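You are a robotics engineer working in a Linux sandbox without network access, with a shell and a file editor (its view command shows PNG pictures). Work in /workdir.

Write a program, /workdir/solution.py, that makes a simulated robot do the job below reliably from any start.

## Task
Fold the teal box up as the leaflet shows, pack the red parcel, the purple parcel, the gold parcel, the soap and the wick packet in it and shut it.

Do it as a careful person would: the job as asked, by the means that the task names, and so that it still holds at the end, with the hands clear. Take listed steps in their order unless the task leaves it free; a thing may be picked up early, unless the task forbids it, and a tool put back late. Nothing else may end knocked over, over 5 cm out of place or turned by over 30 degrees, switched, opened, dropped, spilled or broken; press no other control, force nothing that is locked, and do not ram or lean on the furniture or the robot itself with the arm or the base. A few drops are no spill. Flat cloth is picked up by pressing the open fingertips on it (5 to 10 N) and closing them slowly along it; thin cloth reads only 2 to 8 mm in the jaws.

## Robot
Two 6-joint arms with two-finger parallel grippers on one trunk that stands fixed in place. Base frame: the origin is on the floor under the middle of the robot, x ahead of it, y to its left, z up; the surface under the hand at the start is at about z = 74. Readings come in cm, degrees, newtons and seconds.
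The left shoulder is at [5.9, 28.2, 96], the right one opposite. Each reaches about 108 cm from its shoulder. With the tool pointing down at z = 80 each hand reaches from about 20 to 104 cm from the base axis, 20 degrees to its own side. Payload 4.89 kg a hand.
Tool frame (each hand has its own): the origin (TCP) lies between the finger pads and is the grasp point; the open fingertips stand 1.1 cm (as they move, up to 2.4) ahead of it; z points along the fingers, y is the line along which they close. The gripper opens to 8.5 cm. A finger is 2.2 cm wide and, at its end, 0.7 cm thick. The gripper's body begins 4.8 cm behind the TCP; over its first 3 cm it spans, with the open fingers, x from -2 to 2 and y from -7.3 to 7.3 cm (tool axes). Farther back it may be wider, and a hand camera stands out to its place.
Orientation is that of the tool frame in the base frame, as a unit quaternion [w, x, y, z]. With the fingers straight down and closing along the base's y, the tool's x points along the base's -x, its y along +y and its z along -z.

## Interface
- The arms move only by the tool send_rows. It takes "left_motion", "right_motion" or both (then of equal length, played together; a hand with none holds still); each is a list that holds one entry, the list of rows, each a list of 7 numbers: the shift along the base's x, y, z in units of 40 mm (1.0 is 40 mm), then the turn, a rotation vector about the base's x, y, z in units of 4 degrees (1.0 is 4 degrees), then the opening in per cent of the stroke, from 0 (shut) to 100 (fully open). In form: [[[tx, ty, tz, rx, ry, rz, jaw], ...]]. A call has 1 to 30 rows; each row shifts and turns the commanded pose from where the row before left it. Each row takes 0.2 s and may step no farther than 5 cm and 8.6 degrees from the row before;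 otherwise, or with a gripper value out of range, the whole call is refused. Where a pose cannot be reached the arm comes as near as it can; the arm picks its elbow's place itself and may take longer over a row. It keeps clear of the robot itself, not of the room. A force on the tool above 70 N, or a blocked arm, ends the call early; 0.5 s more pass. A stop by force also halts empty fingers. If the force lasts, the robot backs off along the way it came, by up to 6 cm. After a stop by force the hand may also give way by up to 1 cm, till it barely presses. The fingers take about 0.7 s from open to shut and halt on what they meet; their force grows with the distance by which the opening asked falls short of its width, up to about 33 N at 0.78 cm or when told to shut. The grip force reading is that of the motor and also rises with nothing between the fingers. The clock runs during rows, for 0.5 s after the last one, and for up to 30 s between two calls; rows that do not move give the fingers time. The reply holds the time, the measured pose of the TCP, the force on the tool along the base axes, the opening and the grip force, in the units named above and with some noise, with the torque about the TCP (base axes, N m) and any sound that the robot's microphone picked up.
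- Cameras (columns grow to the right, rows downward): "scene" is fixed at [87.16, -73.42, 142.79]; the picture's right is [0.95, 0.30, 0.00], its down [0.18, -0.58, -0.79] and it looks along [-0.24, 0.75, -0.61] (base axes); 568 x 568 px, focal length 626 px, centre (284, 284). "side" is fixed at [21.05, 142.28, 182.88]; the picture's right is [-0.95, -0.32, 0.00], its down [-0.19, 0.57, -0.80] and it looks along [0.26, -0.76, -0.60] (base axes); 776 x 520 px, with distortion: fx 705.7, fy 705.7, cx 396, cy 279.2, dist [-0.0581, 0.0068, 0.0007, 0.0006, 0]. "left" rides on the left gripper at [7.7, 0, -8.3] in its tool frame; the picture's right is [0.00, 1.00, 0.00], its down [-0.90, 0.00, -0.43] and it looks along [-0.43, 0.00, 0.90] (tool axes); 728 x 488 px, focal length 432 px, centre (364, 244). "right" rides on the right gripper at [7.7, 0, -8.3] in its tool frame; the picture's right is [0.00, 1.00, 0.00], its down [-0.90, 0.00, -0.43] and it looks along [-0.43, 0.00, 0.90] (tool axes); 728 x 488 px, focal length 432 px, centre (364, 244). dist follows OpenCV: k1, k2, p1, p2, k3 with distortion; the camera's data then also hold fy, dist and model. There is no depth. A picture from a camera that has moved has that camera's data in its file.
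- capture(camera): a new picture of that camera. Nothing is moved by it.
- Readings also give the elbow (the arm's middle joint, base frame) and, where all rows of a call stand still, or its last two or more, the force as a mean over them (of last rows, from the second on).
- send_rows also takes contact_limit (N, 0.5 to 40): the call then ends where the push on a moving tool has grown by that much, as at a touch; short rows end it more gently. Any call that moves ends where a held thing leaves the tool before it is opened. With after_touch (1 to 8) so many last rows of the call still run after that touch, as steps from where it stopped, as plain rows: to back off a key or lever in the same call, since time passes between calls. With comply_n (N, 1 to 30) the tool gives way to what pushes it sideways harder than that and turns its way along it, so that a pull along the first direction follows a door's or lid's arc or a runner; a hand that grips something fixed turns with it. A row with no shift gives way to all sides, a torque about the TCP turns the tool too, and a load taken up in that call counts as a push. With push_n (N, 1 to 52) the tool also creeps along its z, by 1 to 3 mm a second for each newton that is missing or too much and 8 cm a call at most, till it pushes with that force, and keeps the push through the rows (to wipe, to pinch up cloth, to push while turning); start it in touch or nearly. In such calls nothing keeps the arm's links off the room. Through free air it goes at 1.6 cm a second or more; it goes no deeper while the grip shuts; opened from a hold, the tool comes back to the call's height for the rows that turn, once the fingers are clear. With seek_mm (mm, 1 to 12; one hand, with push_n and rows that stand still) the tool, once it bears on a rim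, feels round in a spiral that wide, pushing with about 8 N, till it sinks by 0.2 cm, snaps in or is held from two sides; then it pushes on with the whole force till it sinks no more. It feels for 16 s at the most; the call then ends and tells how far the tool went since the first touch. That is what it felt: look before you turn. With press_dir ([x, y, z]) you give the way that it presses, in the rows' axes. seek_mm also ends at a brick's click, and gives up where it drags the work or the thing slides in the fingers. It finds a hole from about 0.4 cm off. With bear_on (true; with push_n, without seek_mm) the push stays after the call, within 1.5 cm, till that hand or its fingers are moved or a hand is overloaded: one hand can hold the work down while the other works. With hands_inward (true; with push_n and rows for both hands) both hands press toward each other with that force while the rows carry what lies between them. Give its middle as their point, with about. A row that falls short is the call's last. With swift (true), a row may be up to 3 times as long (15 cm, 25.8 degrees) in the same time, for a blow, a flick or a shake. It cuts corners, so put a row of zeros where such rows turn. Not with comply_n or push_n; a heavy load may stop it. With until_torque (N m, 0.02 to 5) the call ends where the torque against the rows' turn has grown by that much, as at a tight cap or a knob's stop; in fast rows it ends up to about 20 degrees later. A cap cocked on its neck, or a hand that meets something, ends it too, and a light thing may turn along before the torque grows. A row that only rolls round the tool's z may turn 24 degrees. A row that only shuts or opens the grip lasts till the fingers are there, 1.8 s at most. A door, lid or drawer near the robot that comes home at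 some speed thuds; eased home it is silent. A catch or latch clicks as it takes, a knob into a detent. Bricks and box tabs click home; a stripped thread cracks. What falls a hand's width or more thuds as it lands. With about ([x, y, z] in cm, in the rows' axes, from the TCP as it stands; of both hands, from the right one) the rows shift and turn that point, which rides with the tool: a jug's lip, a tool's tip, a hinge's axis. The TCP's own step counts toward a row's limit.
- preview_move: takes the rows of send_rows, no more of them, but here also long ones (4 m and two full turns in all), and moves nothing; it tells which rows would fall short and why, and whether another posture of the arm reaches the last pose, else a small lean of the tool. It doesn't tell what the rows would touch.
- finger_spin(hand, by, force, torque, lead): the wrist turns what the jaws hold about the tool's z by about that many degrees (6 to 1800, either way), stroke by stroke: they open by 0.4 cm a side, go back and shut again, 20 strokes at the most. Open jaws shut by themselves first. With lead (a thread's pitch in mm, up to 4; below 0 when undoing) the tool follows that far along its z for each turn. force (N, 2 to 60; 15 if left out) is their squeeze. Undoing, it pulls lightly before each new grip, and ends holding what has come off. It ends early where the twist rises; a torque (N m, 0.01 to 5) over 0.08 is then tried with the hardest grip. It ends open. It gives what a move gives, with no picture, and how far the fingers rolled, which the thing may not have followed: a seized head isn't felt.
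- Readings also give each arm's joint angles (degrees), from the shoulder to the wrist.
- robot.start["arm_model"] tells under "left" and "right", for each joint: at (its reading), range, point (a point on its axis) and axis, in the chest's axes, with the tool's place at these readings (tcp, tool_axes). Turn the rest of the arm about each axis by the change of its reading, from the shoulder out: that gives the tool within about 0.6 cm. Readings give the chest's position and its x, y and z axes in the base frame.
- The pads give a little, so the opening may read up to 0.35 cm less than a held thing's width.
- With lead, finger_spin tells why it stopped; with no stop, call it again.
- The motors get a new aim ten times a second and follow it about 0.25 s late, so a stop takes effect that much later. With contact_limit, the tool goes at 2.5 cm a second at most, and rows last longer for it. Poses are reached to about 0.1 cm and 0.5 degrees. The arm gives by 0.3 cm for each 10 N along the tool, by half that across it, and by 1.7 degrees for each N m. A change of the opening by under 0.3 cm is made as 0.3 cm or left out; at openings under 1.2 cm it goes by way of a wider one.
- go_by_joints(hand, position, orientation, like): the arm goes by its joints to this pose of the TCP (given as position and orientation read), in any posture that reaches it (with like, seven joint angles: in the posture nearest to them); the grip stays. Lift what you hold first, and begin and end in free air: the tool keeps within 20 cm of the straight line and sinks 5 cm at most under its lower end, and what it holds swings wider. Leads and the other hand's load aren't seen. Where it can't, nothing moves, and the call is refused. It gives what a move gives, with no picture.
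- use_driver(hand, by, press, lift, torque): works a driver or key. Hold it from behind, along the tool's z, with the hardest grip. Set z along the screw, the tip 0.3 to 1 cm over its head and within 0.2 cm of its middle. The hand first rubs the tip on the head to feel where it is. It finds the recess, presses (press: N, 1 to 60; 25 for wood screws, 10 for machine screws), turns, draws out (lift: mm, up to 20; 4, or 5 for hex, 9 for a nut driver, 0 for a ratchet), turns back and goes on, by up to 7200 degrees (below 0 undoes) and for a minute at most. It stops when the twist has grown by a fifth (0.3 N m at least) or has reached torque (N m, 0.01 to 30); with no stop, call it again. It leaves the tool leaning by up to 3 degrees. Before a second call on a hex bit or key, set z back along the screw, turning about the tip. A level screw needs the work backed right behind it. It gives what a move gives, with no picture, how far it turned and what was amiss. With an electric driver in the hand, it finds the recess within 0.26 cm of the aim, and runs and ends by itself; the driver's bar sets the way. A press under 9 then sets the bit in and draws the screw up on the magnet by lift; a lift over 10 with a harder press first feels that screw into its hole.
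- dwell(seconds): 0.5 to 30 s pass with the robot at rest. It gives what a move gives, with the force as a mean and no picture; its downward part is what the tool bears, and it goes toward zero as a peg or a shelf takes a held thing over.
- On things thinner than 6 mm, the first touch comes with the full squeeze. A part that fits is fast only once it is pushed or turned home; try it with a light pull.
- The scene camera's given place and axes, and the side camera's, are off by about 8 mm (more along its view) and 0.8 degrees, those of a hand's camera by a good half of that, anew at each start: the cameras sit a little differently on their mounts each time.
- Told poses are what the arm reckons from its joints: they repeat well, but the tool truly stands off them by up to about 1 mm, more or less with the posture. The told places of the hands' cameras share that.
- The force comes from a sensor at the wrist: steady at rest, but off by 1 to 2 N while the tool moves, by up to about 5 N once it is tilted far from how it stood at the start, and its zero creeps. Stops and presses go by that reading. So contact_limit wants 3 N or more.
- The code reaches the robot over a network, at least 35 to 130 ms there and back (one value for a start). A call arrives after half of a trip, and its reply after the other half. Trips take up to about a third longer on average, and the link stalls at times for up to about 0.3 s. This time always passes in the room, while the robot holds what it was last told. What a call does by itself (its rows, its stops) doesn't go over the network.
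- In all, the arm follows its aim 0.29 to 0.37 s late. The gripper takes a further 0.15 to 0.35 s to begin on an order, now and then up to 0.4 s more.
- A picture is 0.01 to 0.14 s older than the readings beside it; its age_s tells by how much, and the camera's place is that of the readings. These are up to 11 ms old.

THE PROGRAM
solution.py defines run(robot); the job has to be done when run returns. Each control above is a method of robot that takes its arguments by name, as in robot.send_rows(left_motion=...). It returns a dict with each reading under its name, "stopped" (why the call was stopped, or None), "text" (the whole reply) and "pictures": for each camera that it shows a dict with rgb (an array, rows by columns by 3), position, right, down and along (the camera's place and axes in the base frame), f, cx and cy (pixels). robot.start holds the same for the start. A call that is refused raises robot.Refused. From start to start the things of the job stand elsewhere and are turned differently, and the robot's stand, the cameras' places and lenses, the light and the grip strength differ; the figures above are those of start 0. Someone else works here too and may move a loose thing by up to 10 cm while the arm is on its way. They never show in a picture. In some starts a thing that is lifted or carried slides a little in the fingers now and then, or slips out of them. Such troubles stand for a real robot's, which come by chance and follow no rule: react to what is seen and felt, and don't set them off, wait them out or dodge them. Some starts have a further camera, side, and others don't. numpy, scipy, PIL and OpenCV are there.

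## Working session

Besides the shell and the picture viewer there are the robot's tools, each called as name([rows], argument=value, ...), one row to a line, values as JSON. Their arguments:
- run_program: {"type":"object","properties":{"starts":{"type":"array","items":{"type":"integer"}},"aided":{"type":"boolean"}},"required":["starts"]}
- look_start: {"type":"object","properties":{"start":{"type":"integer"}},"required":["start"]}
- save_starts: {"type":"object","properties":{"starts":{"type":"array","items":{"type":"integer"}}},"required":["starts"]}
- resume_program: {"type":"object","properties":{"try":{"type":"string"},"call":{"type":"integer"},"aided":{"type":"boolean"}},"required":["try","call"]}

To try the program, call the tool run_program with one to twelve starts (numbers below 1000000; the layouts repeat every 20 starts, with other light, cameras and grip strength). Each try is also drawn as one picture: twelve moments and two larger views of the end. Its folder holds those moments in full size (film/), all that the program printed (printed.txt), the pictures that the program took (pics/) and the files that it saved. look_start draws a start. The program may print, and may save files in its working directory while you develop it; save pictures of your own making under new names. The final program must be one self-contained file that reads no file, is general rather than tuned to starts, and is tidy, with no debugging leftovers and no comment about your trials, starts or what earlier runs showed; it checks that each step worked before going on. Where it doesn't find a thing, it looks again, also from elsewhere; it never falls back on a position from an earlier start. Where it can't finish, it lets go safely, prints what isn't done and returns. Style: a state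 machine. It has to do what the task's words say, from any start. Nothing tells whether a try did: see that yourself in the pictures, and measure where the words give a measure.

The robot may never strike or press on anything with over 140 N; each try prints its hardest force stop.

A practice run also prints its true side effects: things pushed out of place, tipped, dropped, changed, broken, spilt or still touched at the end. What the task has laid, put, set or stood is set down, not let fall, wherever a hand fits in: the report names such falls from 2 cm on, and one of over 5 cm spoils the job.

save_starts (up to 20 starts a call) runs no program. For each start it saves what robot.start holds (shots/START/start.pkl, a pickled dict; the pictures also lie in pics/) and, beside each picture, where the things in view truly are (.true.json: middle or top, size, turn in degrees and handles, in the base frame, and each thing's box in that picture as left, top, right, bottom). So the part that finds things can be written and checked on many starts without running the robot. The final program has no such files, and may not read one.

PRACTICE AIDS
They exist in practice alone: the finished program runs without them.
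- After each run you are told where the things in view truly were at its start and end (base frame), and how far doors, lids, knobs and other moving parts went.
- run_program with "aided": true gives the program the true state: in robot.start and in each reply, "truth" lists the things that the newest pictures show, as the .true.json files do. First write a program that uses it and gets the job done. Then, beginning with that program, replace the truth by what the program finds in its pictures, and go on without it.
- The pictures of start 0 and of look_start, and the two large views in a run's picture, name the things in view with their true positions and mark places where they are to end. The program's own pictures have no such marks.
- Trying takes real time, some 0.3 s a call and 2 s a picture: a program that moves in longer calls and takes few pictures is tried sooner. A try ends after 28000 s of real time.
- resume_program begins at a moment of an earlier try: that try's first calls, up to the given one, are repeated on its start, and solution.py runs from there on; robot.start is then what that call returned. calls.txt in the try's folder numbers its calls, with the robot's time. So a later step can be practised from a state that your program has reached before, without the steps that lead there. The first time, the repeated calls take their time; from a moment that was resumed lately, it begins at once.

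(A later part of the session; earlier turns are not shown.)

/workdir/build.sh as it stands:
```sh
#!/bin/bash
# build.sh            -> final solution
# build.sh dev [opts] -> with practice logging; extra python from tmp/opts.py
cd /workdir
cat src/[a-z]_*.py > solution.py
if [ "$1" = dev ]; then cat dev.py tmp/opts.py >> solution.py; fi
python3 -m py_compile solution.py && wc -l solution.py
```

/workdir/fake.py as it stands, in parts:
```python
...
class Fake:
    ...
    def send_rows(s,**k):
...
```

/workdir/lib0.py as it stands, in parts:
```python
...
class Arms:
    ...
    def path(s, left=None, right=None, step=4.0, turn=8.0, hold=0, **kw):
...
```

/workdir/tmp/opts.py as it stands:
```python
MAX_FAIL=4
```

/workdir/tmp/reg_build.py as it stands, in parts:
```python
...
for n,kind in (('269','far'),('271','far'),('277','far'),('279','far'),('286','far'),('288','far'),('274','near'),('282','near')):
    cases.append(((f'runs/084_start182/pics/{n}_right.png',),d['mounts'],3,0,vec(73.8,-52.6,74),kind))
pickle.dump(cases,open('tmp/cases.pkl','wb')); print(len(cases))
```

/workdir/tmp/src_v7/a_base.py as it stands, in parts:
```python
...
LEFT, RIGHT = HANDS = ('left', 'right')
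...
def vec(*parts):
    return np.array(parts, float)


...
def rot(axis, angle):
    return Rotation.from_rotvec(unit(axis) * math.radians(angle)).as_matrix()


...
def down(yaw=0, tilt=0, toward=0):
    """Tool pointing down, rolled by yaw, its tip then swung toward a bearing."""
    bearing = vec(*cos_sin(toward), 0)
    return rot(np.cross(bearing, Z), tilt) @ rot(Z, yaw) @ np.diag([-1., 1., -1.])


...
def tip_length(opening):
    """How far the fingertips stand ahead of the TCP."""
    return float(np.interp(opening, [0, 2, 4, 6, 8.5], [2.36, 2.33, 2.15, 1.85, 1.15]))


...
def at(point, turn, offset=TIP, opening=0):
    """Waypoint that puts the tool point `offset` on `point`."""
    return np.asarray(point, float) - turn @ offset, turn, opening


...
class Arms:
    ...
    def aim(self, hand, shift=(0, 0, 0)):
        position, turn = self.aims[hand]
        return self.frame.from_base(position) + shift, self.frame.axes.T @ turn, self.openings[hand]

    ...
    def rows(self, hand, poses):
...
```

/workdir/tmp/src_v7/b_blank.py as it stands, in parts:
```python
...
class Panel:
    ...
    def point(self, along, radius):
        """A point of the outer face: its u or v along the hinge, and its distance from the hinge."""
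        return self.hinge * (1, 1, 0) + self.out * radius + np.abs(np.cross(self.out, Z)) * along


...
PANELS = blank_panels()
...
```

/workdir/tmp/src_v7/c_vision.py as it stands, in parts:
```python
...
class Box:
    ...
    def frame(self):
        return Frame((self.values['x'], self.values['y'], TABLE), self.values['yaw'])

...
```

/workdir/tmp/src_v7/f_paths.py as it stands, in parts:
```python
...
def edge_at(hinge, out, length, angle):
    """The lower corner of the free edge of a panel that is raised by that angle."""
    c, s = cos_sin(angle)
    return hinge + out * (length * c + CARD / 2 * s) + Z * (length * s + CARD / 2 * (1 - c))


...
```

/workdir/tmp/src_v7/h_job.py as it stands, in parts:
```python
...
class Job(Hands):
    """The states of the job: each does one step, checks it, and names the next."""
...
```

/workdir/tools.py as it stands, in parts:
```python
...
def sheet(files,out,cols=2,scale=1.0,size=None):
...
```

View /workdir/tmp/s.png

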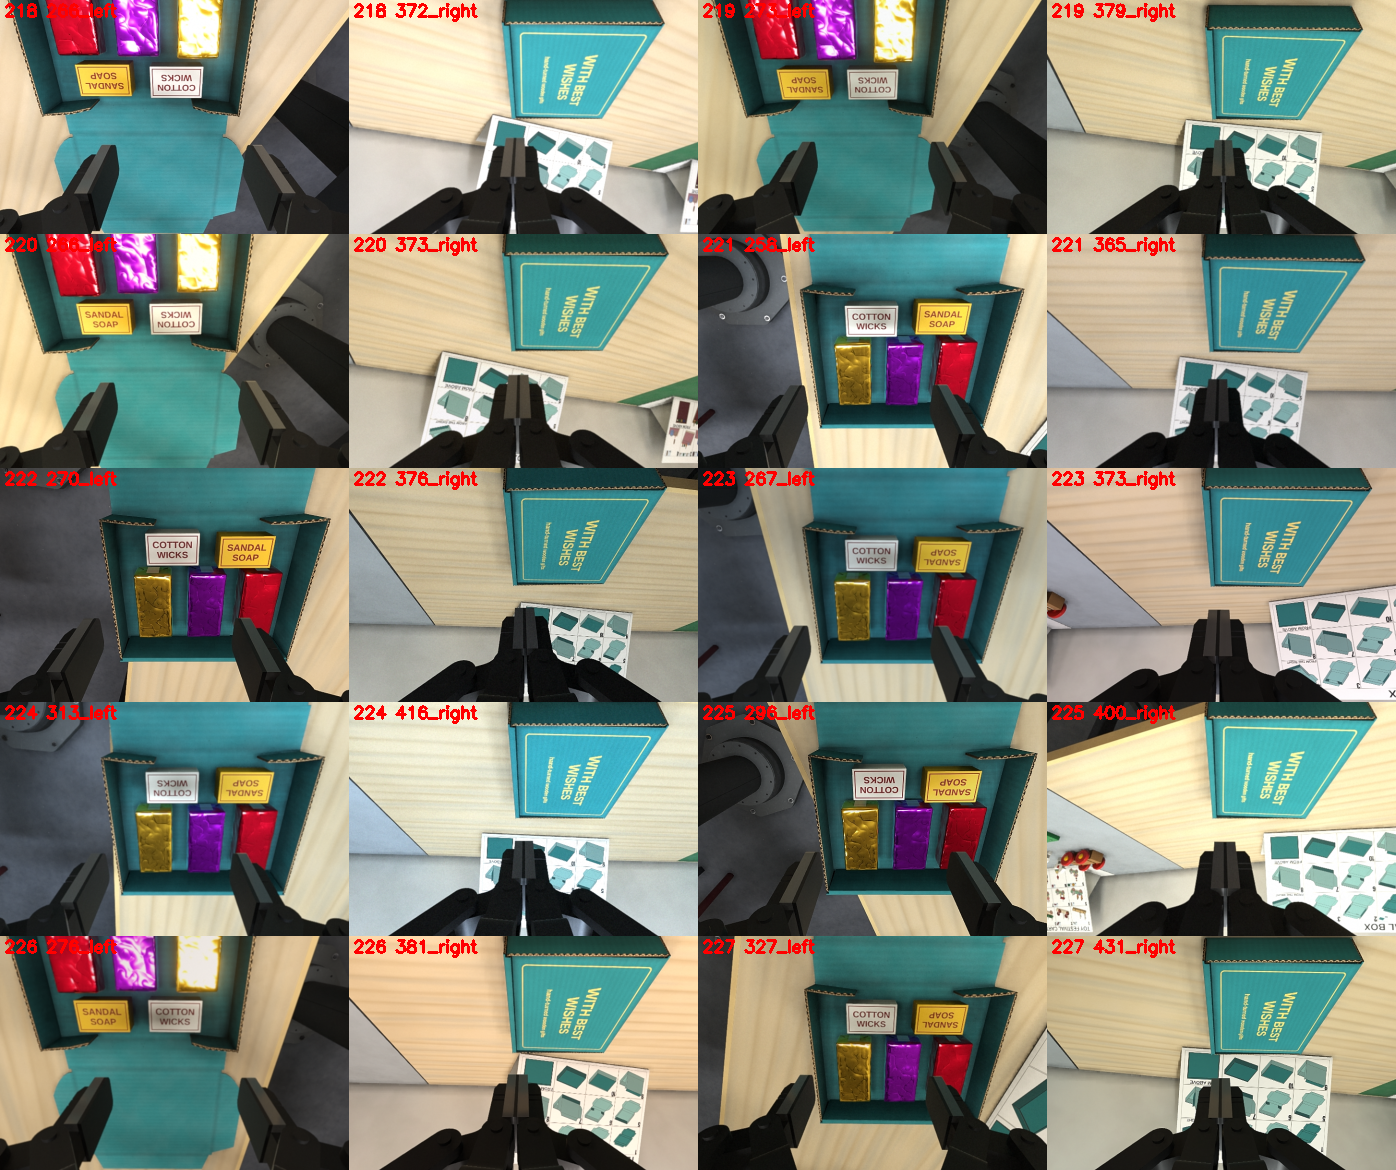

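View /workdir/tmp/s227.png

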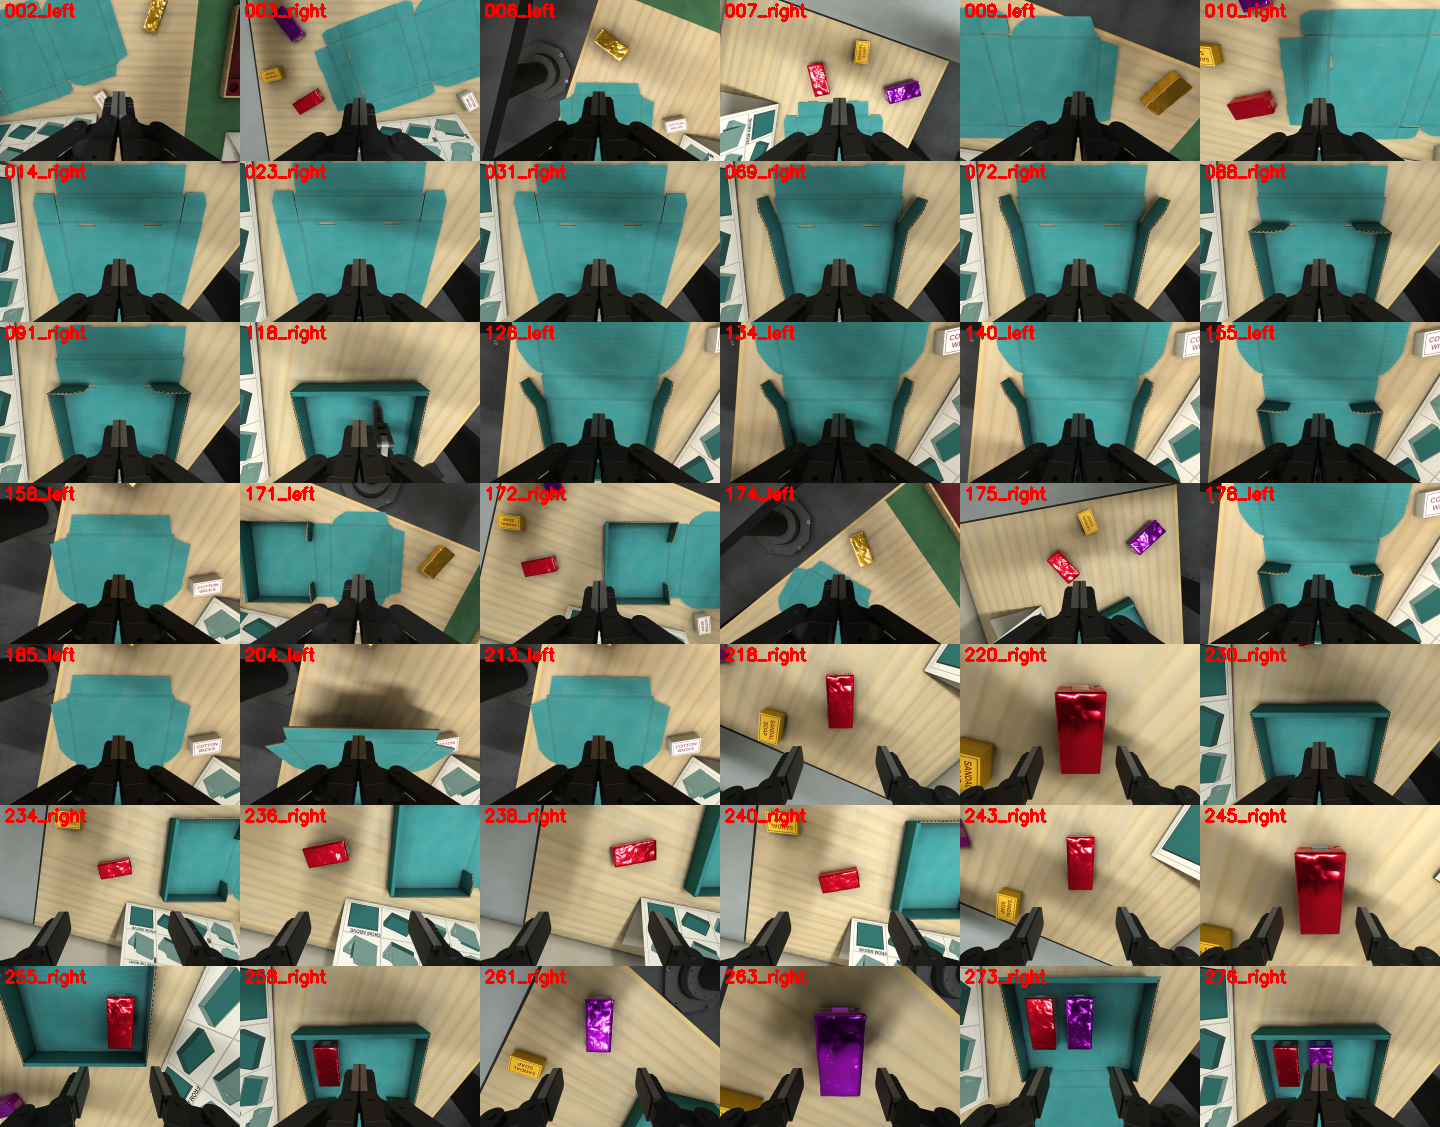

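View /workdir/tmp/s227b.png

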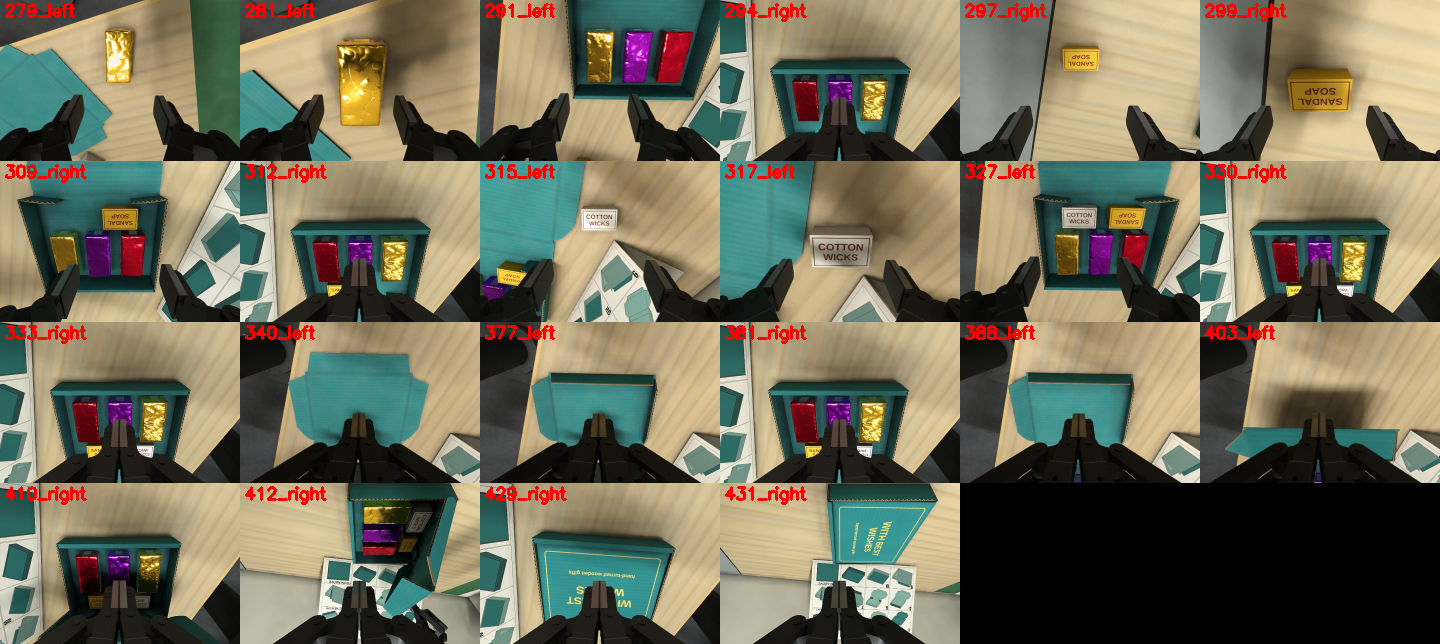

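```bash
cd /workdir && cp solution.py tmp/final_v7.py && cat snap.sh && cat dev.py | head -90 && sed -n 132,156p runs/087_start227/calls.txt
```

```text
#!/bin/bash
# snap.sh RUN CALL [python opts...]
f=runs/$1/snap_$2.txt; shift; shift
echo "SNAP='$(cat $f)'" > tmp/opts.py
for o in "$@"; do echo "$o" >> tmp/opts.py; done
./build.sh dev


# ===== practice only
import pickle, base64, zlib, traceback
np.set_printoptions(precision=2, suppress=True, linewidth=200)
STOP_AT, SNAP, VERBOSE, TRACE, FIRST = None, None, False, (), None
TRUE_NAME = {'far side': 'right side', 'near side': 'left side', 'far wing': 'right lid wing', 'near wing': 'left lid wing',
             'flap': 'lid flap', 'lid': 'lid', 'back': 'back wall', 'front': 'front wall', 'top': 'wall top', 'inner': 'inner wall',
             'far front ear': 'right front ear', 'near front ear': 'left front ear', 'far back ear': 'right back ear', 'near back ear': 'left back ear'}
class Proxy:
    def __init__(s, r):
        s.r, s.start, s.Refused, s.n, s.truth, s.t = r, r.start, r.Refused, 0, {}, 0
    def __getattr__(s, name):
        def call(**kw):
            s.n += 1
            out = getattr(s.r, name)(**kw)
            s.t = out.get('time_s', s.t)
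            if 'truth' in out and name == 'capture': s.truth = {t['name']: t for t in out['truth']}
            if name != 'capture':
                extra = [l for l in out['text'].split('\n') if not l.startswith(('left_', 'right_', 'chest', 'time_s', 'stops so far', 'left joints', 'right joints'))]
                if out['stopped'] and 'held thing' not in out['stopped'] and 'as was asked' not in out['stopped'] or extra and not out['stopped']:
                    print(f'    #{s.n}', str(out['stopped'] or extra)[:170])
                if VERBOSE is True or VERBOSE and JOB.now in VERBOSE: print(f'      #{s.n}', *[f"{h[0]} {JOB.arms.frame.from_base(out[h+'_position'])} F{JOB.arms.frame.axes.T@np.array(out.get(h+'_mean force') or out[h+'_force'])} w{out[h+'_grip_width']}" for h in HANDS if h+'_motion' in kw])
                if JOB.now == 'tuck_wing' and 'left_motion' in kw and 'right_motion' in kw: print(f"z{JOB.arms.force(LEFT)[2] * 0 + (JOB.arms.frame.axes.T@np.array(out.get('left_mean force') or out['left_force']))[2]:.0f}", end='')
                if JOB.now in TRACE:
                    s.n += 1; s.truth = {t['name']: t for t in s.r.capture(camera='scene')['truth']}; b = s.truth.get('teal box')
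                    print(f'  #{s.n}', *[f"{h[0]}{np.round(JOB.arms.frame.from_base(out[h+'_position']),1)}F{np.round(JOB.arms.frame.axes.T@np.array(out.get(h+'_mean force') or out[h+'_force']),1)}" for h in HANDS if h+'_motion' in kw],
                          b and f"box{JOB.arms.frame.from_base(b['centre'])[:2].round(1)} {wrap(b['yaw']-JOB.arms.frame.yaw):.0f} t{b['tilt']}", true_folds(JOB, ('back', 'lid', 'near wing', 'far wing', 'flap')))
            return out
        return call
def true_folds(job, only=None):
    T = job.robot.truth
    sh = lambda n: ''.join(w[0] for w in n.split()[:-1]) + n.split()[-1]
    return ' '.join(f"{sh(n)}={T['teal box '+m]['now']:.0f}" for n, m in TRUE_NAME.items() if (n in only if only else abs(T.get('teal box '+m, {'now': 0})['now'] - 89.5) > 1.2) and 'teal box '+m in T and abs(T['teal box '+m]['now']) > 0.7)
def logged(cls, name, show):
    plain = getattr(cls, name)
    def wrapper(self, *a, **k):
        out = plain(self, *a, **k)
        show(self, out, *a, **k)
        return out
    wrapper.__name__ = name
    setattr(cls, name, wrapper)
def show_look(job, out, hand, *folds, **k):
    b = job.robot.truth.get('teal box'); v = job.box.values
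    if QUIET and b and Box.last > 0.72 and np.linalg.norm(job.arms.frame.from_base(b['centre'])[:2]) < 0.45: return folds and print(np.round(out).astype(int), end='')
    if not folds and Box.last > 0.85 and (not b or np.linalg.norm(job.arms.frame.from_base(b['centre'])[:2]) < 0.25): return
    err = f"err{job.arms.frame.from_base(b['centre'])[:2]} {wrap(b['yaw']-v['yaw']):.1f} t{b['tilt']}" if b else ''
    print(f"  look#{job.robot.n} {hand[0][0]} {v['x']:.1f} {v['y']:.1f} {v['yaw']:.1f} q{Box.last:.2f}", np.round(out) if folds else '', err, true_folds(job, folds))
def show_spot(job, out, item, pictures, misfit, level=0, **k):
    t = job.robot.truth.get(item.name)
    if out and not job.robot.truth: return
    if len(pictures) == 1 and job.now != 'set_right' and (not out or not t or np.linalg.norm((t['centre']-item.place)[:2]) > 0.5): print(f"  spot#{job.robot.n} {item.name[:4]} {bool(out)}", job.arms.frame.from_base(item.place)[:2], round(wrap(item.yaw-job.arms.frame.yaw,180)), f"err{(t['centre']-item.place)[:2]} {wrap(t['yaw']-item.yaw,180):.0f} z{t['centre'][2]}" if t else '')
logged(Job, 'look', show_look)
logged(Job, 'spot_item', show_spot)
logged(Box, 'fit', lambda s, out, *a, **k: setattr(Box, 'last', out) or (out > 0.6 or print(f'    fit {out:.2f}')))
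logged(Job, 'drag', lambda s, out, hand, spot, turn, shift, f: print('  drag', hand, shift))
logged(Box, 'ear_angle', lambda s, out, *a: out and print(f'  ear {out:.0f}', end=''))
logged(Job, 'pick_up_edge', lambda s, out, hand, hinge, o, length, *a: print(f'_{s.over_table[hand]*100:.0f}', end='') or abs(out[2]-length+0.08) > 0.2 and print(f'  edge {out[2]-length:.2f}'))
logged(Job, 'set_down', lambda s, out, hand, *a: print('g' if out else 'BLOCKED', s.arms.reading[hand+'_grip_force'], end=''))
logged(Job, 'raise_front_wall', lambda s, out: print('F', s.arms.force(RIGHT)[2].round(1), end=' '))
def show_lie(item, out, sightings):
    t = JOB.robot.truth.get(item.name)
    print(f'  lie n{len(sightings)}', JOB.arms.frame.from_base(out[0]).round(1), f'tilt {math.degrees(math.acos(out[1][2, 2])):.0f}', out[1][2], t and f"err{t['centre'] - out[0]} t{t.get('tilt')}")
logged(Item, 'lie', show_lie)
QUIET = True
KEEP = ('mounts', 'box', 'holding', 'items', 'waiting', 'room')
def run(robot):
    global JOB
    robot = Proxy(robot)
    job = JOB = Job(robot)
    state, failures = job.survey, collections.Counter()
    if SNAP:
        d = pickle.loads(zlib.decompress(base64.b64decode(SNAP)))
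        job.box.values, job.mounts, job.holding, robot.n = d['box'], d['mounts'], d['holding'], d['n']
        for item, (place, yaw) in zip(job.items, d['items']): item.place, item.yaw = place, yaw
        job.waiting = [i for i in job.items if i.name in d['waiting']]
        job.room = Room.__new__(Room); job.room.__dict__.update(d['room'])
        job.arms.frame = job.box.frame(); job.arms.aims, job.arms.openings, job.arms.clicks = d['aims'], d['openings'], d['clicks']
        state = getattr(job, d['state'])
        for h in HANDS:
            if job.holding[h] is None: job.arms.settle(h)
        if FIRST: state = FIRST(job)
    while state and state.__name__ != STOP_AT:
        job.now = state.__name__
        if state.__name__ != 'check_packing': print(f"<{''.join(w[:2] for w in state.__name__.split('_'))}{robot.n}>", end='')
        if job.room:
            d = dict(box=job.box.values, mounts=job.mounts, holding=job.holding, n=robot.n, items=[(i.place, i.yaw) for i in job.items], waiting=[i.name for i in job.waiting],
                     room=job.room.__dict__, aims=job.arms.aims, openings=job.arms.openings, clicks=job.arms.clicks, state=state.__name__)
            open(f'snap_{robot.n}.txt', 'w').write(base64.b64encode(zlib.compress(pickle.dumps(d))).decode())
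        try:
132 361.9 s send_rows
133 364.3 s send_rows
134 368.7 s send_rows
135 368.7 s capture
136 368.8 s capture
137 373.7 s send_rows
138 373.8 s capture
139 373.9 s capture
140 377.3 s send_rows
141 380.7 s send_rows
142 380.7 s capture
143 385.6 s send_rows
144 388.0 s send_rows
145 390.2 s send_rows
146 391.9 s send_rows
147 394.5 s send_rows
148 394.6 s capture
149 397.6 s send_rows
150 400.0 s send_rows
151 402.0 s send_rows
152 403.5 s send_rows
153 405.5 s send_rows
154 407.5 s send_rows
155 409.3 s send_rows
156 416.0 s send_rows
```

```bash
cd /workdir && sed -n 118,136p runs/087_start227/calls.txt; sed -n 90,120p dev.py
```

```text
118 330.6 s send_rows
119 334.1 s send_rows
120 338.3 s send_rows
121 338.4 s capture
122 341.6 s send_rows
123 341.8 s capture
124 344.8 s send_rows
125 347.1 s send_rows
126 349.1 s send_rows
127 350.7 s send_rows
128 352.6 s send_rows
129 354.6 s send_rows
130 356.4 s send_rows
131 359.3 s send_rows
132 361.9 s send_rows
133 364.3 s send_rows
134 368.7 s send_rows
135 368.7 s capture
136 368.8 s capture
        try:
            state = state()
        except (Trouble, robot.Refused) as trouble:
            print(f'!! #{robot.n}', trouble)
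            step = state, *job.waiting[:1]; failures[step] += 1
            robot.capture(camera='scene'); print('   ', true_folds(job))
            if failures[step] >= MAX_FAIL:
                print('Not done, from "%s" on: %s' % (state.__name__, trouble))
                break
            job.let_go(); state = job.way_back_in(state)
    robot.dwell(seconds=DWELL); robot.capture(camera='scene'); print(f'END t{robot.t:.0f}', true_folds(job))
MAX_FAIL, DWELL = 3, 30
```

```bash
cd /workdir && cat > solution.py <<'E'
def run(robot):
    print(robot.start['stopped'])
    print('\n'.join(l for l in robot.start['text'].split('\n') if not l.startswith(('right_', 'chest'))))
    robot.capture(camera='left')
    robot.capture(camera='scene')
E
```

```text
(no output)
```

resume_program(try="087_start227", call=131, aided=true)

```text
start 227: the program ran to its end; ended at 360 s after 2 calls; force stops 1, the hardest at 70 N; side effects: gift pack is still touched; gift pack flap is still touched; picture: runs/088_start227/film.png
truly, at the start (base frame, cm): teal box middle [58.6, -14.7, 74.1], turned 19.0 degrees; red parcel middle [71.7, -40.2, 75.7], turned -59.0 degrees; teal box inside top [58.5, -14.5, 74.3], turned 19.0 degrees; purple parcel middle [45.8, -44.7, 75.7], turned 35.0 degrees; gold parcel middle [42.8, 33.1, 75.7], turned 163.0 degrees; soap middle [62.1, -52.1, 75.5], turned -76.0 degrees; wick packet middle [71.6, 16.5, 75.5], turned 32.0 degrees; teal box lid middle [50.4, 8.7, 74.1], turned to 0.0 degrees (shut 90.0, open 0.0); teal box right lid wing middle [63.2, 13.5, 74.1], turned to 0.0 degrees (shut 90.0, open 0.0); teal box back wall middle [54.4, -2.7, 74.1], turned to -0.0 degrees (shut 90.0, open 0.0); teal box right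 back ear middle [68.2, 2.0, 74.1], turned to 0.0 degrees (shut 90.0, open 0.0); teal box lid flap middle [46.6, 19.7, 74.1], turned to 0.0 degrees (shut 90.0, open 0.0); teal box left lid wing middle [37.4, 4.5, 74.1], turned to 0.0 degrees (shut 90.0, open 0.0); teal box left back ear middle [40.6, -7.6, 74.1], turned to 0.0 degrees (shut 90.0, open 0.0); teal box left front ear middle [49.0, -31.5, 74.1], turned to 0.0 degrees (shut 90.0, open 0.0); teal box right side middle [72.4, -9.9, 74.1], turned to 0.0 degrees (shut 90.0, open 0.0)
truly, at the end (base frame, cm): teal box middle [60.2, -12.1, 74.1], turned 20.0 degrees; red parcel middle [71.7, -40.2, 75.7], turned -59.0 degrees; teal box inside top [60.2, -11.9, 74.3], turned 20.0 degrees; purple parcel middle [45.8, -44.7, 75.7], turned 35.0 degrees; gold parcel middle [42.8, 33.1, 75.7], turned 163.0 degrees; soap middle [62.1, -52.1, 75.5], turned -76.0 degrees; wick packet middle [71.6, 16.5, 75.5], turned 32.0 degrees; teal box lid flap middle [48.0, 21.3, 80.6], turned to 1.1 degrees (shut 90.0, open 0.0); teal box inner wall middle [63.5, -21.0, 76.7], turned to 96.7 degrees (shut 90.0, open 0.0); teal box front wall middle [63.8, -21.7, 76.6], turned to 89.5 degrees (shut 90.0, open 0.0); teal box wall top middle [63.6, -21.3, 79.1], turned to 82.4 degrees (shut 90.0, open 0.0); teal box left front ear middle [55.0, -24.5, 76.6], turned to 89.6 degrees (shut 90.0, open 0.0); teal box right front ear middle [72.4, -18.1, 76.7], turned to 89.6 degrees (shut 90.0, open 0.0); teal box left side middle [48.8, -16.3, 76.6], turned to 90.0 degrees (shut 90.0, open 0.0); teal box right side middle [71.7, -7.9, 76.6], turned to 88.8 degrees (shut 90.0, open 0.0); teal box lid middle [51.9, 10.7, 77.4], turned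 to 7.8 degrees (shut 90.0, open 0.0)
truly, parts that move: teal box lid turns from 90 (shut) to 0 (open) degrees: 0 at the start, 0 to 8 on the way, 7.8 at the end; teal box right lid wing turns from 90 (shut) to 0 (open) degrees: 0 at the start, 0 to 0.1 on the way, 0.1 at the end; teal box back wall turns from 90 (shut) to 0 (open) degrees: -0 at the start, -0.9 to 0.2 on the way, 0 at the end; teal box right back ear turns from 90 (shut) to 0 (open) degrees: 0 at the start, -26.5 to 162.8 on the way, 96.3 at the end; teal box lid flap turns from 90 (shut) to 0 (open) degrees: 0 at the start, 0 to 1.1 on the way, 1.1 at the end; teal box left lid wing turns from 90 (shut) to 0 (open) degrees: 0 at the start, 0 to 0 on the way, 0 at the end; teal box left back ear turns from 90 (shut) to 0 (open) degrees: 0 at the start, -52.1 to 164.2 on the way, 97.2 at the end; teal box left front ear turns from 90 (shut) to 0 (open) degrees: 0 at the start, -52.1 to 150.2 on the way, 89.6 at the end
stopped in row 12 (right hand): the force on the tool passed its limit at 70 N (the readings are from after the stop); the commanded pose is now the measured one
time_s: 359.3
left_position: [46.16, 24.5, 82.29]
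left_orientation: [0.209, 0.528, 0.823, -0.015]
left_force: [-0.1, 0.1, -0.3]
left_wrist_torque: [0.15, 0.0, 0.07]
left_grip_width: 2.5
left_grip_force: 0.1
left_joint angles: [-3.2, 10.9, 0.0, 148.1, 178.0, 74.7, -66.1]
left_elbow: [14.1, 41.8, 137.7]
left joints allow a turn about the tool's z of: [110.0, -240.0]
stops so far: 1, the hardest at 70 N
stopped in row 12 (right hand): the force on the tool passed its limit at 70 N (the readings are from after the stop); the commanded pose is now the measured one
```

```bash
cd /workdir && cat > solution.py <<'E'
def run(robot):
    print('\n'.join(l for l in robot.start['text'].split('\n') if l.startswith(('right_', 'right ', 'left_pos', 'left_joint', 'left_force'))))
    for _ in range(4):
        out = robot.dwell(seconds=0.5)
        print(out['right_position'], out['right_force'], out.get('right_mean force'), out['stopped'])
E
ls runs/088_start227/pics; python3 - <<'E'
import sys,glob; sys.path.insert(0,'/workdir')
import tools
fs=[f for f in sorted(glob.glob('/workdir/runs/088_start227/pics/*.png')) if not f.split('/')[-1].startswith('000')]
tools.sheet(fs[-2:],'/workdir/tmp/s.png',cols=2,scale=0.8)
E
```

```text
168_left.json
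168_left.png
169_scene.json
169_scene.png
```

resume_program(try="087_start227", call=130, aided=true)

```text
start 227: the program ran to its end; ended at 361 s after 4 calls; force stops 0; side effects: gift pack is still touched; gift pack flap is still touched; picture: runs/089_start227/film.png
truly, at the start (base frame, cm): teal box middle [58.6, -14.7, 74.1], turned 19.0 degrees; red parcel middle [71.7, -40.2, 75.7], turned -59.0 degrees; teal box inside top [58.5, -14.5, 74.3], turned 19.0 degrees; purple parcel middle [45.8, -44.7, 75.7], turned 35.0 degrees; gold parcel middle [42.8, 33.1, 75.7], turned 163.0 degrees; soap middle [62.1, -52.1, 75.5], turned -76.0 degrees; wick packet middle [71.6, 16.5, 75.5], turned 32.0 degrees; teal box lid middle [50.4, 8.7, 74.1], turned to 0.0 degrees (shut 90.0, open 0.0); teal box right lid wing middle [63.2, 13.5, 74.1], turned to 0.0 degrees (shut 90.0, open 0.0); teal box back wall middle [54.4, -2.7, 74.1], turned to -0.0 degrees (shut 90.0, open 0.0); teal box right back ear middle [68.2, 2.0, 74.1], turned to 0.0 degrees (shut 90.0, open 0.0); teal box lid flap middle [46.6, 19.7, 74.1], turned to 0.0 degrees (shut 90.0, open 0.0); teal box left lid wing middle [37.4, 4.5, 74.1], turned to 0.0 degrees (shut 90.0, open 0.0); teal box left back ear middle [40.6, -7.6, 74.1], turned to 0.0 degrees (shut 90.0, open 0.0); teal box left front ear middle [49.0, -31.5, 74.1], turned to 0.0 degrees (shut 90.0, open 0.0); teal box right side middle [72.4, -9.9, 74.1], turned to 0.0 degrees (shut 90.0, open 0.0)
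truly, at the end (base frame, cm): teal box middle [60.1, -11.9, 74.1], turned 21.0 degrees; red parcel middle [71.7, -40.2, 75.7], turned -59.0 degrees; teal box inside top [60.1, -11.7, 74.3], turned 21.0 degrees; purple parcel middle [45.8, -44.7, 75.7], turned 35.0 degrees; gold parcel middle [42.8, 33.1, 75.7], turned 163.0 degrees; soap middle [62.1, -52.1, 75.5], turned -76.0 degrees; wick packet middle [71.6, 16.5, 75.5], turned 32.0 degrees; teal box lid flap middle [47.3, 22.2, 74.9], turned to -0.0 degrees (shut 90.0, open 0.0); teal box inner wall middle [63.5, -20.7, 76.7], turned to 96.7 degrees (shut 90.0, open 0.0); teal box front wall middle [63.7, -21.4, 76.6], turned to 89.5 degrees (shut 90.0, open 0.0); teal box wall top middle [63.6, -21.1, 79.1], turned to 82.4 degrees (shut 90.0, open 0.0); teal box left front ear middle [55.0, -24.3, 76.6], turned to 89.6 degrees (shut 90.0, open 0.0); teal box right front ear middle [72.3, -17.8, 76.7], turned to 89.6 degrees (shut 90.0, open 0.0); teal box left side middle [48.8, -16.2, 76.6], turned to 90.0 degrees (shut 90.0, open 0.0); teal box right side middle [71.5, -7.6, 76.6], turned to 88.8 degrees (shut 90.0, open 0.0); teal box lid middle [51.4, 11.3, 74.5], turned to 1.1 degrees (shut 90.0, open 0.0)
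truly, parts that move: teal box lid turns from 90 (shut) to 0 (open) degrees: 0 at the start, 0 to 1.1 on the way, 1.1 at the end; teal box right lid wing turns from 90 (shut) to 0 (open) degrees: 0 at the start, 0 to 0.1 on the way, 0.1 at the end; teal box back wall turns from 90 (shut) to 0 (open) degrees: -0 at the start, -0.9 to 0.2 on the way, 0 at the end; teal box right back ear turns from 90 (shut) to 0 (open) degrees: 0 at the start, -26.5 to 162.8 on the way, 96.3 at the end; teal box lid flap turns from 90 (shut) to 0 (open) degrees: 0 at the start, 0 to 0 on the way, -0 at the end; teal box left lid wing turns from 90 (shut) to 0 (open) degrees: 0 at the start, 0 to 0 on the way, 0 at the end; teal box left back ear turns from 90 (shut) to 0 (open) degrees: 0 at the start, -52.1 to 164.2 on the way, 97.2 at the end; teal box left front ear turns from 90 (shut) to 0 (open) degrees: 0 at the start, -52.1 to 150.2 on the way, 89.6 at the end
left_position: [45.6, 24.95, 76.75]
left_force: [-2.7, 10.1, 0.7]
left_joint angles: [9.4, 21.2, 0.0, 140.9, 173.3, 97.1, -59.0]
right_position: [61.29, -15.13, 76.84]
right_orientation: [-0.08, 0.816, -0.563, -0.104]
right_force: [1.5, -1.1, 30.3]
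right_mean force: [1.64, -0.75, 30.34]
right_still pressing with: 30
right_wrist_torque: [0.0, 0.02, 0.06]
right_grip_width: 0.0
right_grip_force: 26.0
right_joint angles: [7.3, 35.1, 0.0, 105.2, 137.4, 75.2, -103.9]
right_elbow: [30.11, -38.2, 130.82]
[61.29, -15.13, 76.84] [1.7, -1.1, 30.4] [1.66, -0.86, 30.38] None
[61.29, -15.14, 76.84] [1.7, -1.0, 30.0] [1.68, -1.03, 30.34] None
[61.29, -15.14, 76.84] [1.7, -1.2, 30.3] [1.71, -1.21, 30.28] None
[61.29, -15.15, 76.84] [1.8, -1.1, 30.3] [1.67, -1.28, 30.35] None
```

View /workdir/tmp/s.png

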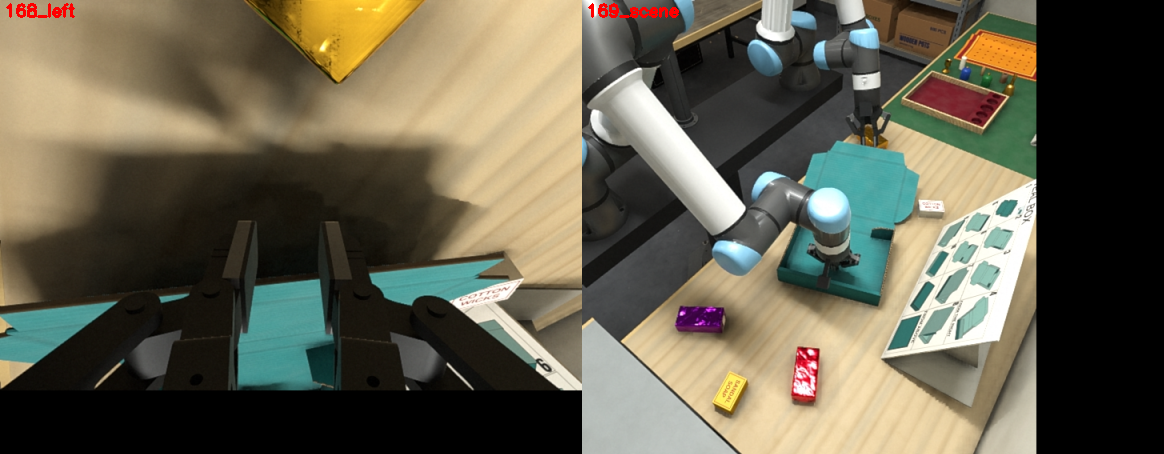

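```bash
cd /workdir && cat src/[a-z]_*.py > solution.py && cat >> solution.py <<'E'

np.set_printoptions(precision=2, suppress=True, linewidth=200)
CHUNK = 30
def run(robot):
    job = Job(robot); arms = job.arms
    job.box.values.update(x=60.1, y=-11.9, yaw=20.7)
    arms.frame = job.box.frame()
    turn, out, opening = down(-90), Y, 2.5
    pos, cur, _ = arms.aim(LEFT)
    half = opening / 2 + 0.7
    face = -1.1 * np.sign(turn[:, 0] @ out)
    props = [vec(face, s * half, tip_length(opening)) for s in (1, -1)]
    finger = min(props, key=lambda p: (pos + cur @ p)[2])
    tip = pos + cur @ finger
    print('tip', tip)
    hinge = PANELS['back'].point(tip[0], 0); length = tip[1] - hinge[1] + 0.1
    path = []
    for angle in (4, 6, 8, 11, 14, 17, 20, 25, 30, 35, 40, 50):
        edge = edge_at(hinge, out, length - 0.1, angle) - out * np.interp(angle, [15, 30], [0.3, 0])
        lean = rot(np.cross(Z, out), np.interp(angle, [5, 17.5], [0, 25]))
        if edge[2] > 1.7:
            path.append(at(edge, lean @ cur, finger - Z * 1.5, opening))
    poses = arms.poses(LEFT, path, 0.8, 8)
    print(len(poses))
    for k in range(0, len(poses), 2):
        o = robot.send_rows(left_motion=[arms.rows(LEFT, poses[k:k + 2])])
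        print(k, o['time_s'], 'L', o['left_force'], o['left_joint angles'][:6], 'R', o['right_position'], o['right_force'], o['stopped'])
        if o['stopped'] or k > 16: break
E
```

```text
(no output)
```

resume_program(try="087_start227", call=130, aided=true)

```text
start 227: the program ran to its end; ended at 368 s after 10 calls; force stops 0; side effects: gift pack is still touched; gift pack flap is still touched; picture: runs/090_start227/film.png
truly, at the start (base frame, cm): teal box middle [58.6, -14.7, 74.1], turned 19.0 degrees; red parcel middle [71.7, -40.2, 75.7], turned -59.0 degrees; teal box inside top [58.5, -14.5, 74.3], turned 19.0 degrees; purple parcel middle [45.8, -44.7, 75.7], turned 35.0 degrees; gold parcel middle [42.8, 33.1, 75.7], turned 163.0 degrees; soap middle [62.1, -52.1, 75.5], turned -76.0 degrees; wick packet middle [71.6, 16.5, 75.5], turned 32.0 degrees; teal box lid middle [50.4, 8.7, 74.1], turned to 0.0 degrees (shut 90.0, open 0.0); teal box right lid wing middle [63.2, 13.5, 74.1], turned to 0.0 degrees (shut 90.0, open 0.0); teal box back wall middle [54.4, -2.7, 74.1], turned to -0.0 degrees (shut 90.0, open 0.0); teal box right back ear middle [68.2, 2.0, 74.1], turned to 0.0 degrees (shut 90.0, open 0.0); teal box lid flap middle [46.6, 19.7, 74.1], turned to 0.0 degrees (shut 90.0, open 0.0); teal box left lid wing middle [37.4, 4.5, 74.1], turned to 0.0 degrees (shut 90.0, open 0.0); teal box left back ear middle [40.6, -7.6, 74.1], turned to 0.0 degrees (shut 90.0, open 0.0); teal box left front ear middle [49.0, -31.5, 74.1], turned to 0.0 degrees (shut 90.0, open 0.0); teal box right side middle [72.4, -9.9, 74.1], turned to 0.0 degrees (shut 90.0, open 0.0)
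truly, at the end (base frame, cm): teal box middle [60.2, -12.1, 74.1], turned 20.0 degrees; red parcel middle [71.7, -40.2, 75.7], turned -59.0 degrees; teal box inside top [60.2, -11.9, 74.3], turned 20.0 degrees; purple parcel middle [45.8, -44.7, 75.7], turned 35.0 degrees; gold parcel middle [42.8, 33.1, 75.7], turned 163.0 degrees; soap middle [62.1, -52.1, 75.5], turned -76.0 degrees; wick packet middle [71.6, 16.5, 75.5], turned 32.0 degrees; teal box lid flap middle [48.8, 19.0, 86.6], turned to 1.6 degrees (shut 90.0, open 0.0); teal box inner wall middle [63.5, -20.9, 76.7], turned to 96.7 degrees (shut 90.0, open 0.0); teal box front wall middle [63.8, -21.6, 76.6], turned to 89.5 degrees (shut 90.0, open 0.0); teal box wall top middle [63.7, -21.3, 79.1], turned to 82.4 degrees (shut 90.0, open 0.0); teal box left side middle [48.8, -16.3, 76.6], turned to 90.0 degrees (shut 90.0, open 0.0); teal box right side middle [71.7, -7.8, 76.6], turned to 88.8 degrees (shut 90.0, open 0.0); teal box lid middle [52.2, 9.6, 80.6], turned to 13.7 degrees (shut 90.0, open 0.0); teal box left back ear middle [48.1, -6.4, 76.6], turned to 97.2 degrees (shut 90.0, open 0.0); teal box back wall middle [55.9, -0.3, 74.9], turned to 17.3 degrees (shut 90.0, open 0.0)
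truly, parts that move: teal box lid turns from 90 (shut) to 0 (open) degrees: 0 at the start, 0 to 13.7 on the way, 13.7 at the end; teal box right lid wing turns from 90 (shut) to 0 (open) degrees: 0 at the start, 0 to 0 on the way, 0 at the end; teal box back wall turns from 90 (shut) to 0 (open) degrees: -0 at the start, -0 to 17.3 on the way, 17.3 at the end; teal box right back ear turns from 90 (shut) to 0 (open) degrees: 0 at the start, 0 to 96.3 on the way, 96.3 at the end; teal box lid flap turns from 90 (shut) to 0 (open) degrees: 0 at the start, 0 to 1.6 on the way, 1.6 at the end; teal box left lid wing turns from 90 (shut) to 0 (open) degrees: 0 at the start, 0 to 0 on the way, 0 at the end; teal box left back ear turns from 90 (shut) to 0 (open) degrees: 0 at the start, 0 to 97.2 on the way, 97.2 at the end; teal box left front ear turns from 90 (shut) to 0 (open) degrees: 0 at the start, 0 to 0 on the way, 0 at the end
tip [-1.88 38.47  0.07]
36
0 357.6 L [-7.3, 13.8, 0.9] [9.0, 19.5, 0.0, 140.6, 171.4, 96.4] R [61.35, -15.23, 76.84] [2.2, -3.3, 29.5] None
2 358.7 L [-7.7, 14.6, 1.1] [7.1, 17.5, 0.0, 141.9, 172.5, 93.0] R [61.37, -15.27, 76.84] [2.9, -4.3, 29.7] None
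4 359.9 L [-7.7, 17.6, 2.2] [4.5, 15.1, 0.0, 143.8, 174.1, 88.4] R [61.36, -15.28, 76.83] [3.0, -4.9, 29.6] None
6 361.1 L [-8.6, 17.7, 3.8] [0.7, 12.6, 0.0, 146.1, 176.1, 81.7] R [61.37, -15.31, 76.83] [3.7, -5.9, 29.1] None
8 362.3 L [-2.5, 6.9, 1.9] [-2.6, 11.2, 0.0, 148.0, 178.9, 75.1] R [61.37, -15.32, 76.83] [3.3, -5.2, 30.0] None
10 363.4 L [0.0, 2.2, -0.1] [-4.3, 9.6, 0.0, 148.9, 179.4, 70.9] R [61.38, -15.32, 76.83] [1.7, -5.7, 30.5] None
12 364.8 L [-0.3, 2.2, 0.2] [-3.9, 7.1, 0.0, 148.1, 176.1, 70.5] R [61.38, -15.31, 76.83] [1.8, -5.5, 29.4] None
14 366.0 L [-0.9, -0.1, -1.2] [-3.2, 5.0, 0.0, 147.1, 173.3, 70.7] R [61.38, -15.31, 76.83] [1.5, -5.4, 29.9] None
16 367.2 L [-0.2, 0.6, -1.1] [-2.5, 3.0, 0.0, 146.2, 170.7, 71.0] R [61.38, -15.31, 76.83] [1.5, -5.7, 30.1] None
18 368.3 L [-0.5, 0.5, -1.0] [-1.5, 1.4, 0.0, 145.0, 168.2, 71.3] R [61.37, -15.31, 76.83] [1.6, -5.4, 30.2] None
```

```bash
cd /workdir && python3 - <<'E'
s=open('solution.py').read()
i=s.index("    for k in range(0, len(poses), 2):")
s=s[:i]+'''    for a, b in ((0, 30),):
        o = robot.send_rows(left_motion=[arms.rows(LEFT, poses[a:b])])
        print(o['time_s'], 'L', o['left_force'], o['left_joint angles'][:6], 'R', o['right_position'], o['right_force'], o['right_joint angles'], o['stopped'])
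'''
open('solution.py','w').write(s)
E
```

```text
(no output)
```

resume_program(try="087_start227", call=130, aided=true)

```text
start 227: the program ran to its end; ended at 363 s after 1 calls; force stops 0; side effects: gift pack is still touched; gift pack flap is still touched; picture: runs/091_start227/film.png
truly, at the start (base frame, cm): teal box middle [58.6, -14.7, 74.1], turned 19.0 degrees; red parcel middle [71.7, -40.2, 75.7], turned -59.0 degrees; teal box inside top [58.5, -14.5, 74.3], turned 19.0 degrees; purple parcel middle [45.8, -44.7, 75.7], turned 35.0 degrees; gold parcel middle [42.8, 33.1, 75.7], turned 163.0 degrees; soap middle [62.1, -52.1, 75.5], turned -76.0 degrees; wick packet middle [71.6, 16.5, 75.5], turned 32.0 degrees; teal box lid middle [50.4, 8.7, 74.1], turned to 0.0 degrees (shut 90.0, open 0.0); teal box right lid wing middle [63.2, 13.5, 74.1], turned to 0.0 degrees (shut 90.0, open 0.0); teal box back wall middle [54.4, -2.7, 74.1], turned to -0.0 degrees (shut 90.0, open 0.0); teal box right back ear middle [68.2, 2.0, 74.1], turned to 0.0 degrees (shut 90.0, open 0.0); teal box lid flap middle [46.6, 19.7, 74.1], turned to 0.0 degrees (shut 90.0, open 0.0); teal box left lid wing middle [37.4, 4.5, 74.1], turned to 0.0 degrees (shut 90.0, open 0.0); teal box left back ear middle [40.6, -7.6, 74.1], turned to 0.0 degrees (shut 90.0, open 0.0); teal box left front ear middle [49.0, -31.5, 74.1], turned to 0.0 degrees (shut 90.0, open 0.0); teal box right side middle [72.4, -9.9, 74.1], turned to 0.0 degrees (shut 90.0, open 0.0)
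truly, at the end (base frame, cm): teal box middle [60.2, -12.1, 74.1], turned 20.0 degrees; red parcel middle [71.7, -40.2, 75.7], turned -59.0 degrees; teal box inside top [60.2, -11.9, 74.3], turned 20.0 degrees; purple parcel middle [45.8, -44.7, 75.7], turned 35.0 degrees; gold parcel middle [42.8, 33.1, 75.7], turned 163.0 degrees; soap middle [62.1, -52.1, 75.5], turned -76.0 degrees; wick packet middle [71.6, 16.5, 75.5], turned 32.0 degrees; teal box lid flap middle [49.9, 15.9, 91.3], turned to 2.1 degrees (shut 90.0, open 0.0); teal box inner wall middle [63.5, -21.0, 76.7], turned to 96.7 degrees (shut 90.0, open 0.0); teal box front wall middle [63.8, -21.7, 76.6], turned to 89.5 degrees (shut 90.0, open 0.0); teal box wall top middle [63.7, -21.4, 79.1], turned to 82.4 degrees (shut 90.0, open 0.0); teal box left side middle [48.8, -16.3, 76.6], turned to 90.0 degrees (shut 90.0, open 0.0); teal box right side middle [71.7, -7.9, 76.6], turned to 88.8 degrees (shut 90.0, open 0.0); teal box lid middle [52.8, 8.0, 83.2], turned to 14.4 degrees (shut 90.0, open 0.0); teal box back wall middle [56.0, -0.6, 75.3], turned to 29.2 degrees (shut 90.0, open 0.0); teal box left back ear middle [48.1, -6.5, 76.6], turned to 97.2 degrees (shut 90.0, open 0.0)
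truly, parts that move: teal box lid turns from 90 (shut) to 0 (open) degrees: 0 at the start, 0 to 14.4 on the way, 14.4 at the end; teal box right lid wing turns from 90 (shut) to 0 (open) degrees: 0 at the start, 0 to 0 on the way, 0 at the end; teal box back wall turns from 90 (shut) to 0 (open) degrees: -0 at the start, -0 to 29.2 on the way, 29.2 at the end; teal box right back ear turns from 90 (shut) to 0 (open) degrees: 0 at the start, 0 to 96.3 on the way, 96.3 at the end; teal box lid flap turns from 90 (shut) to 0 (open) degrees: 0 at the start, 0 to 2.1 on the way, 2.1 at the end; teal box left lid wing turns from 90 (shut) to 0 (open) degrees: 0 at the start, 0 to 0 on the way, 0 at the end; teal box left back ear turns from 90 (shut) to 0 (open) degrees: 0 at the start, 0 to 97.2 on the way, 97.2 at the end; teal box left front ear turns from 90 (shut) to 0 (open) degrees: 0 at the start, 0 to 0 on the way, 0 at the end
tip [-1.88 38.47  0.07]
36
363.2 L [-0.7, 0.9, -0.5] [4.3, -2.9, 0.0, 137.9, 158.4, 73.8] R [61.38, -15.34, 76.84] [0.9, -5.0, 30.3] [7.2, 35.0, 0.0, 105.1, 137.3, 75.4, -103.9] None
```

```bash
cd /workdir && ./build.sh && cmp solution.py runs/087_start227/solution.py && cmp solution.py runs/086_start208/solution.py && echo identical && python3 - <<'E'
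import glob,sys
sys.path.insert(0,'/workdir')
import tools
for name,run,a,b in (('a','087_start224',20,50),('b','087_start225',20,50),('c','087_start226',17,47)):
    fs=[f for f in sorted(glob.glob(f'runs/{run}/pics/*.png')) if not f.split('/')[-1].startswith('000')]
    tools.sheet(fs[a:b],f'tmp/s{name}.png',cols=8,scale=0.24)
import cv2,numpy as np
cv2.imwrite('tmp/s.png',np.vstack([cv2.imread(f'tmp/s{n}.png') for n in 'abc']))
E
for r in 086_start215 087_start219 087_start218 087_start222 086_start210; do echo $r $(ls runs/$r/pics | grep png | grep -v ^000 | sed 's/_right.png/r/;s/_left.png/l/' | tr '\n' ' '); done
```

```text
1545 solution.py
identical
086_start215 002l 003r 006l 007r 009l 010r 014r 023r 031r 069r 072r 088r 091r 118r 126l 134l 142l 148l 163l 165l 182l 191l 196r 198r 208r 211r 214r 216r 226r 229r 232l 235l 244l 248r 251r 253r 263r 266r 269l 271l 281l 284r 287r 294l 331l 335r 342l 356l 364r 366r 384r 386r
087_start219 002l 003r 006l 007r 009l 010r 014r 022r 061r 063r 080r 082r 110r 118l 126l 132l 147l 150l 165l 175l 179r 181r 191r 194r 197r 199r 202r 204r 206r 208r 218r 221r 224l 226l 236l 239r 242r 245r 254r 258r 261l 263l 273l 276r 279r 285l 323l 327r 334l 349l 356r 358r 377r 379r
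087_start218 002l 003r 006l 007r 009l 010r 014r 023r 031r 069r 072r 088r 091r 118r 126l 132l 147l 150l 165l 175l 179r 181r 191r 194r 198r 200r 202r 212r 215r 218l 220l 230l 233r 236r 239r 248r 251r 255l 257l 266l 270r 273r 279l 317l 321r 328l 342l 349r 351r 370r 372r
087_start222 002l 003r 006l 007r 009l 010r 014r 023r 032r 040r 077r 079r 095r 097r 125r 132l 139l 153l 156l 171l 181l 185r 187r 197r 200r 204r 206r 215r 219r 222l 224l 234l 237r 240r 242r 252r 255r 258l 260l 270l 273r 276r 283l 320l 325r 331l 346l 353r 355r 374r 376r
086_start210 002l 003r 006l 007r 009l 010r 014r 023r 032r 040r 077r 079r 096r 098r 126r 133l 139l 154l 156l 173l 182l 187r 189r 199r 202r 205r 207r 217r 220r 223l 225l 235l 238r 242r 244r 253r 257r 260l 262l 272l 275r 278r 284l 322l 326r 333l 348l 355r 357r 376r 378r
```

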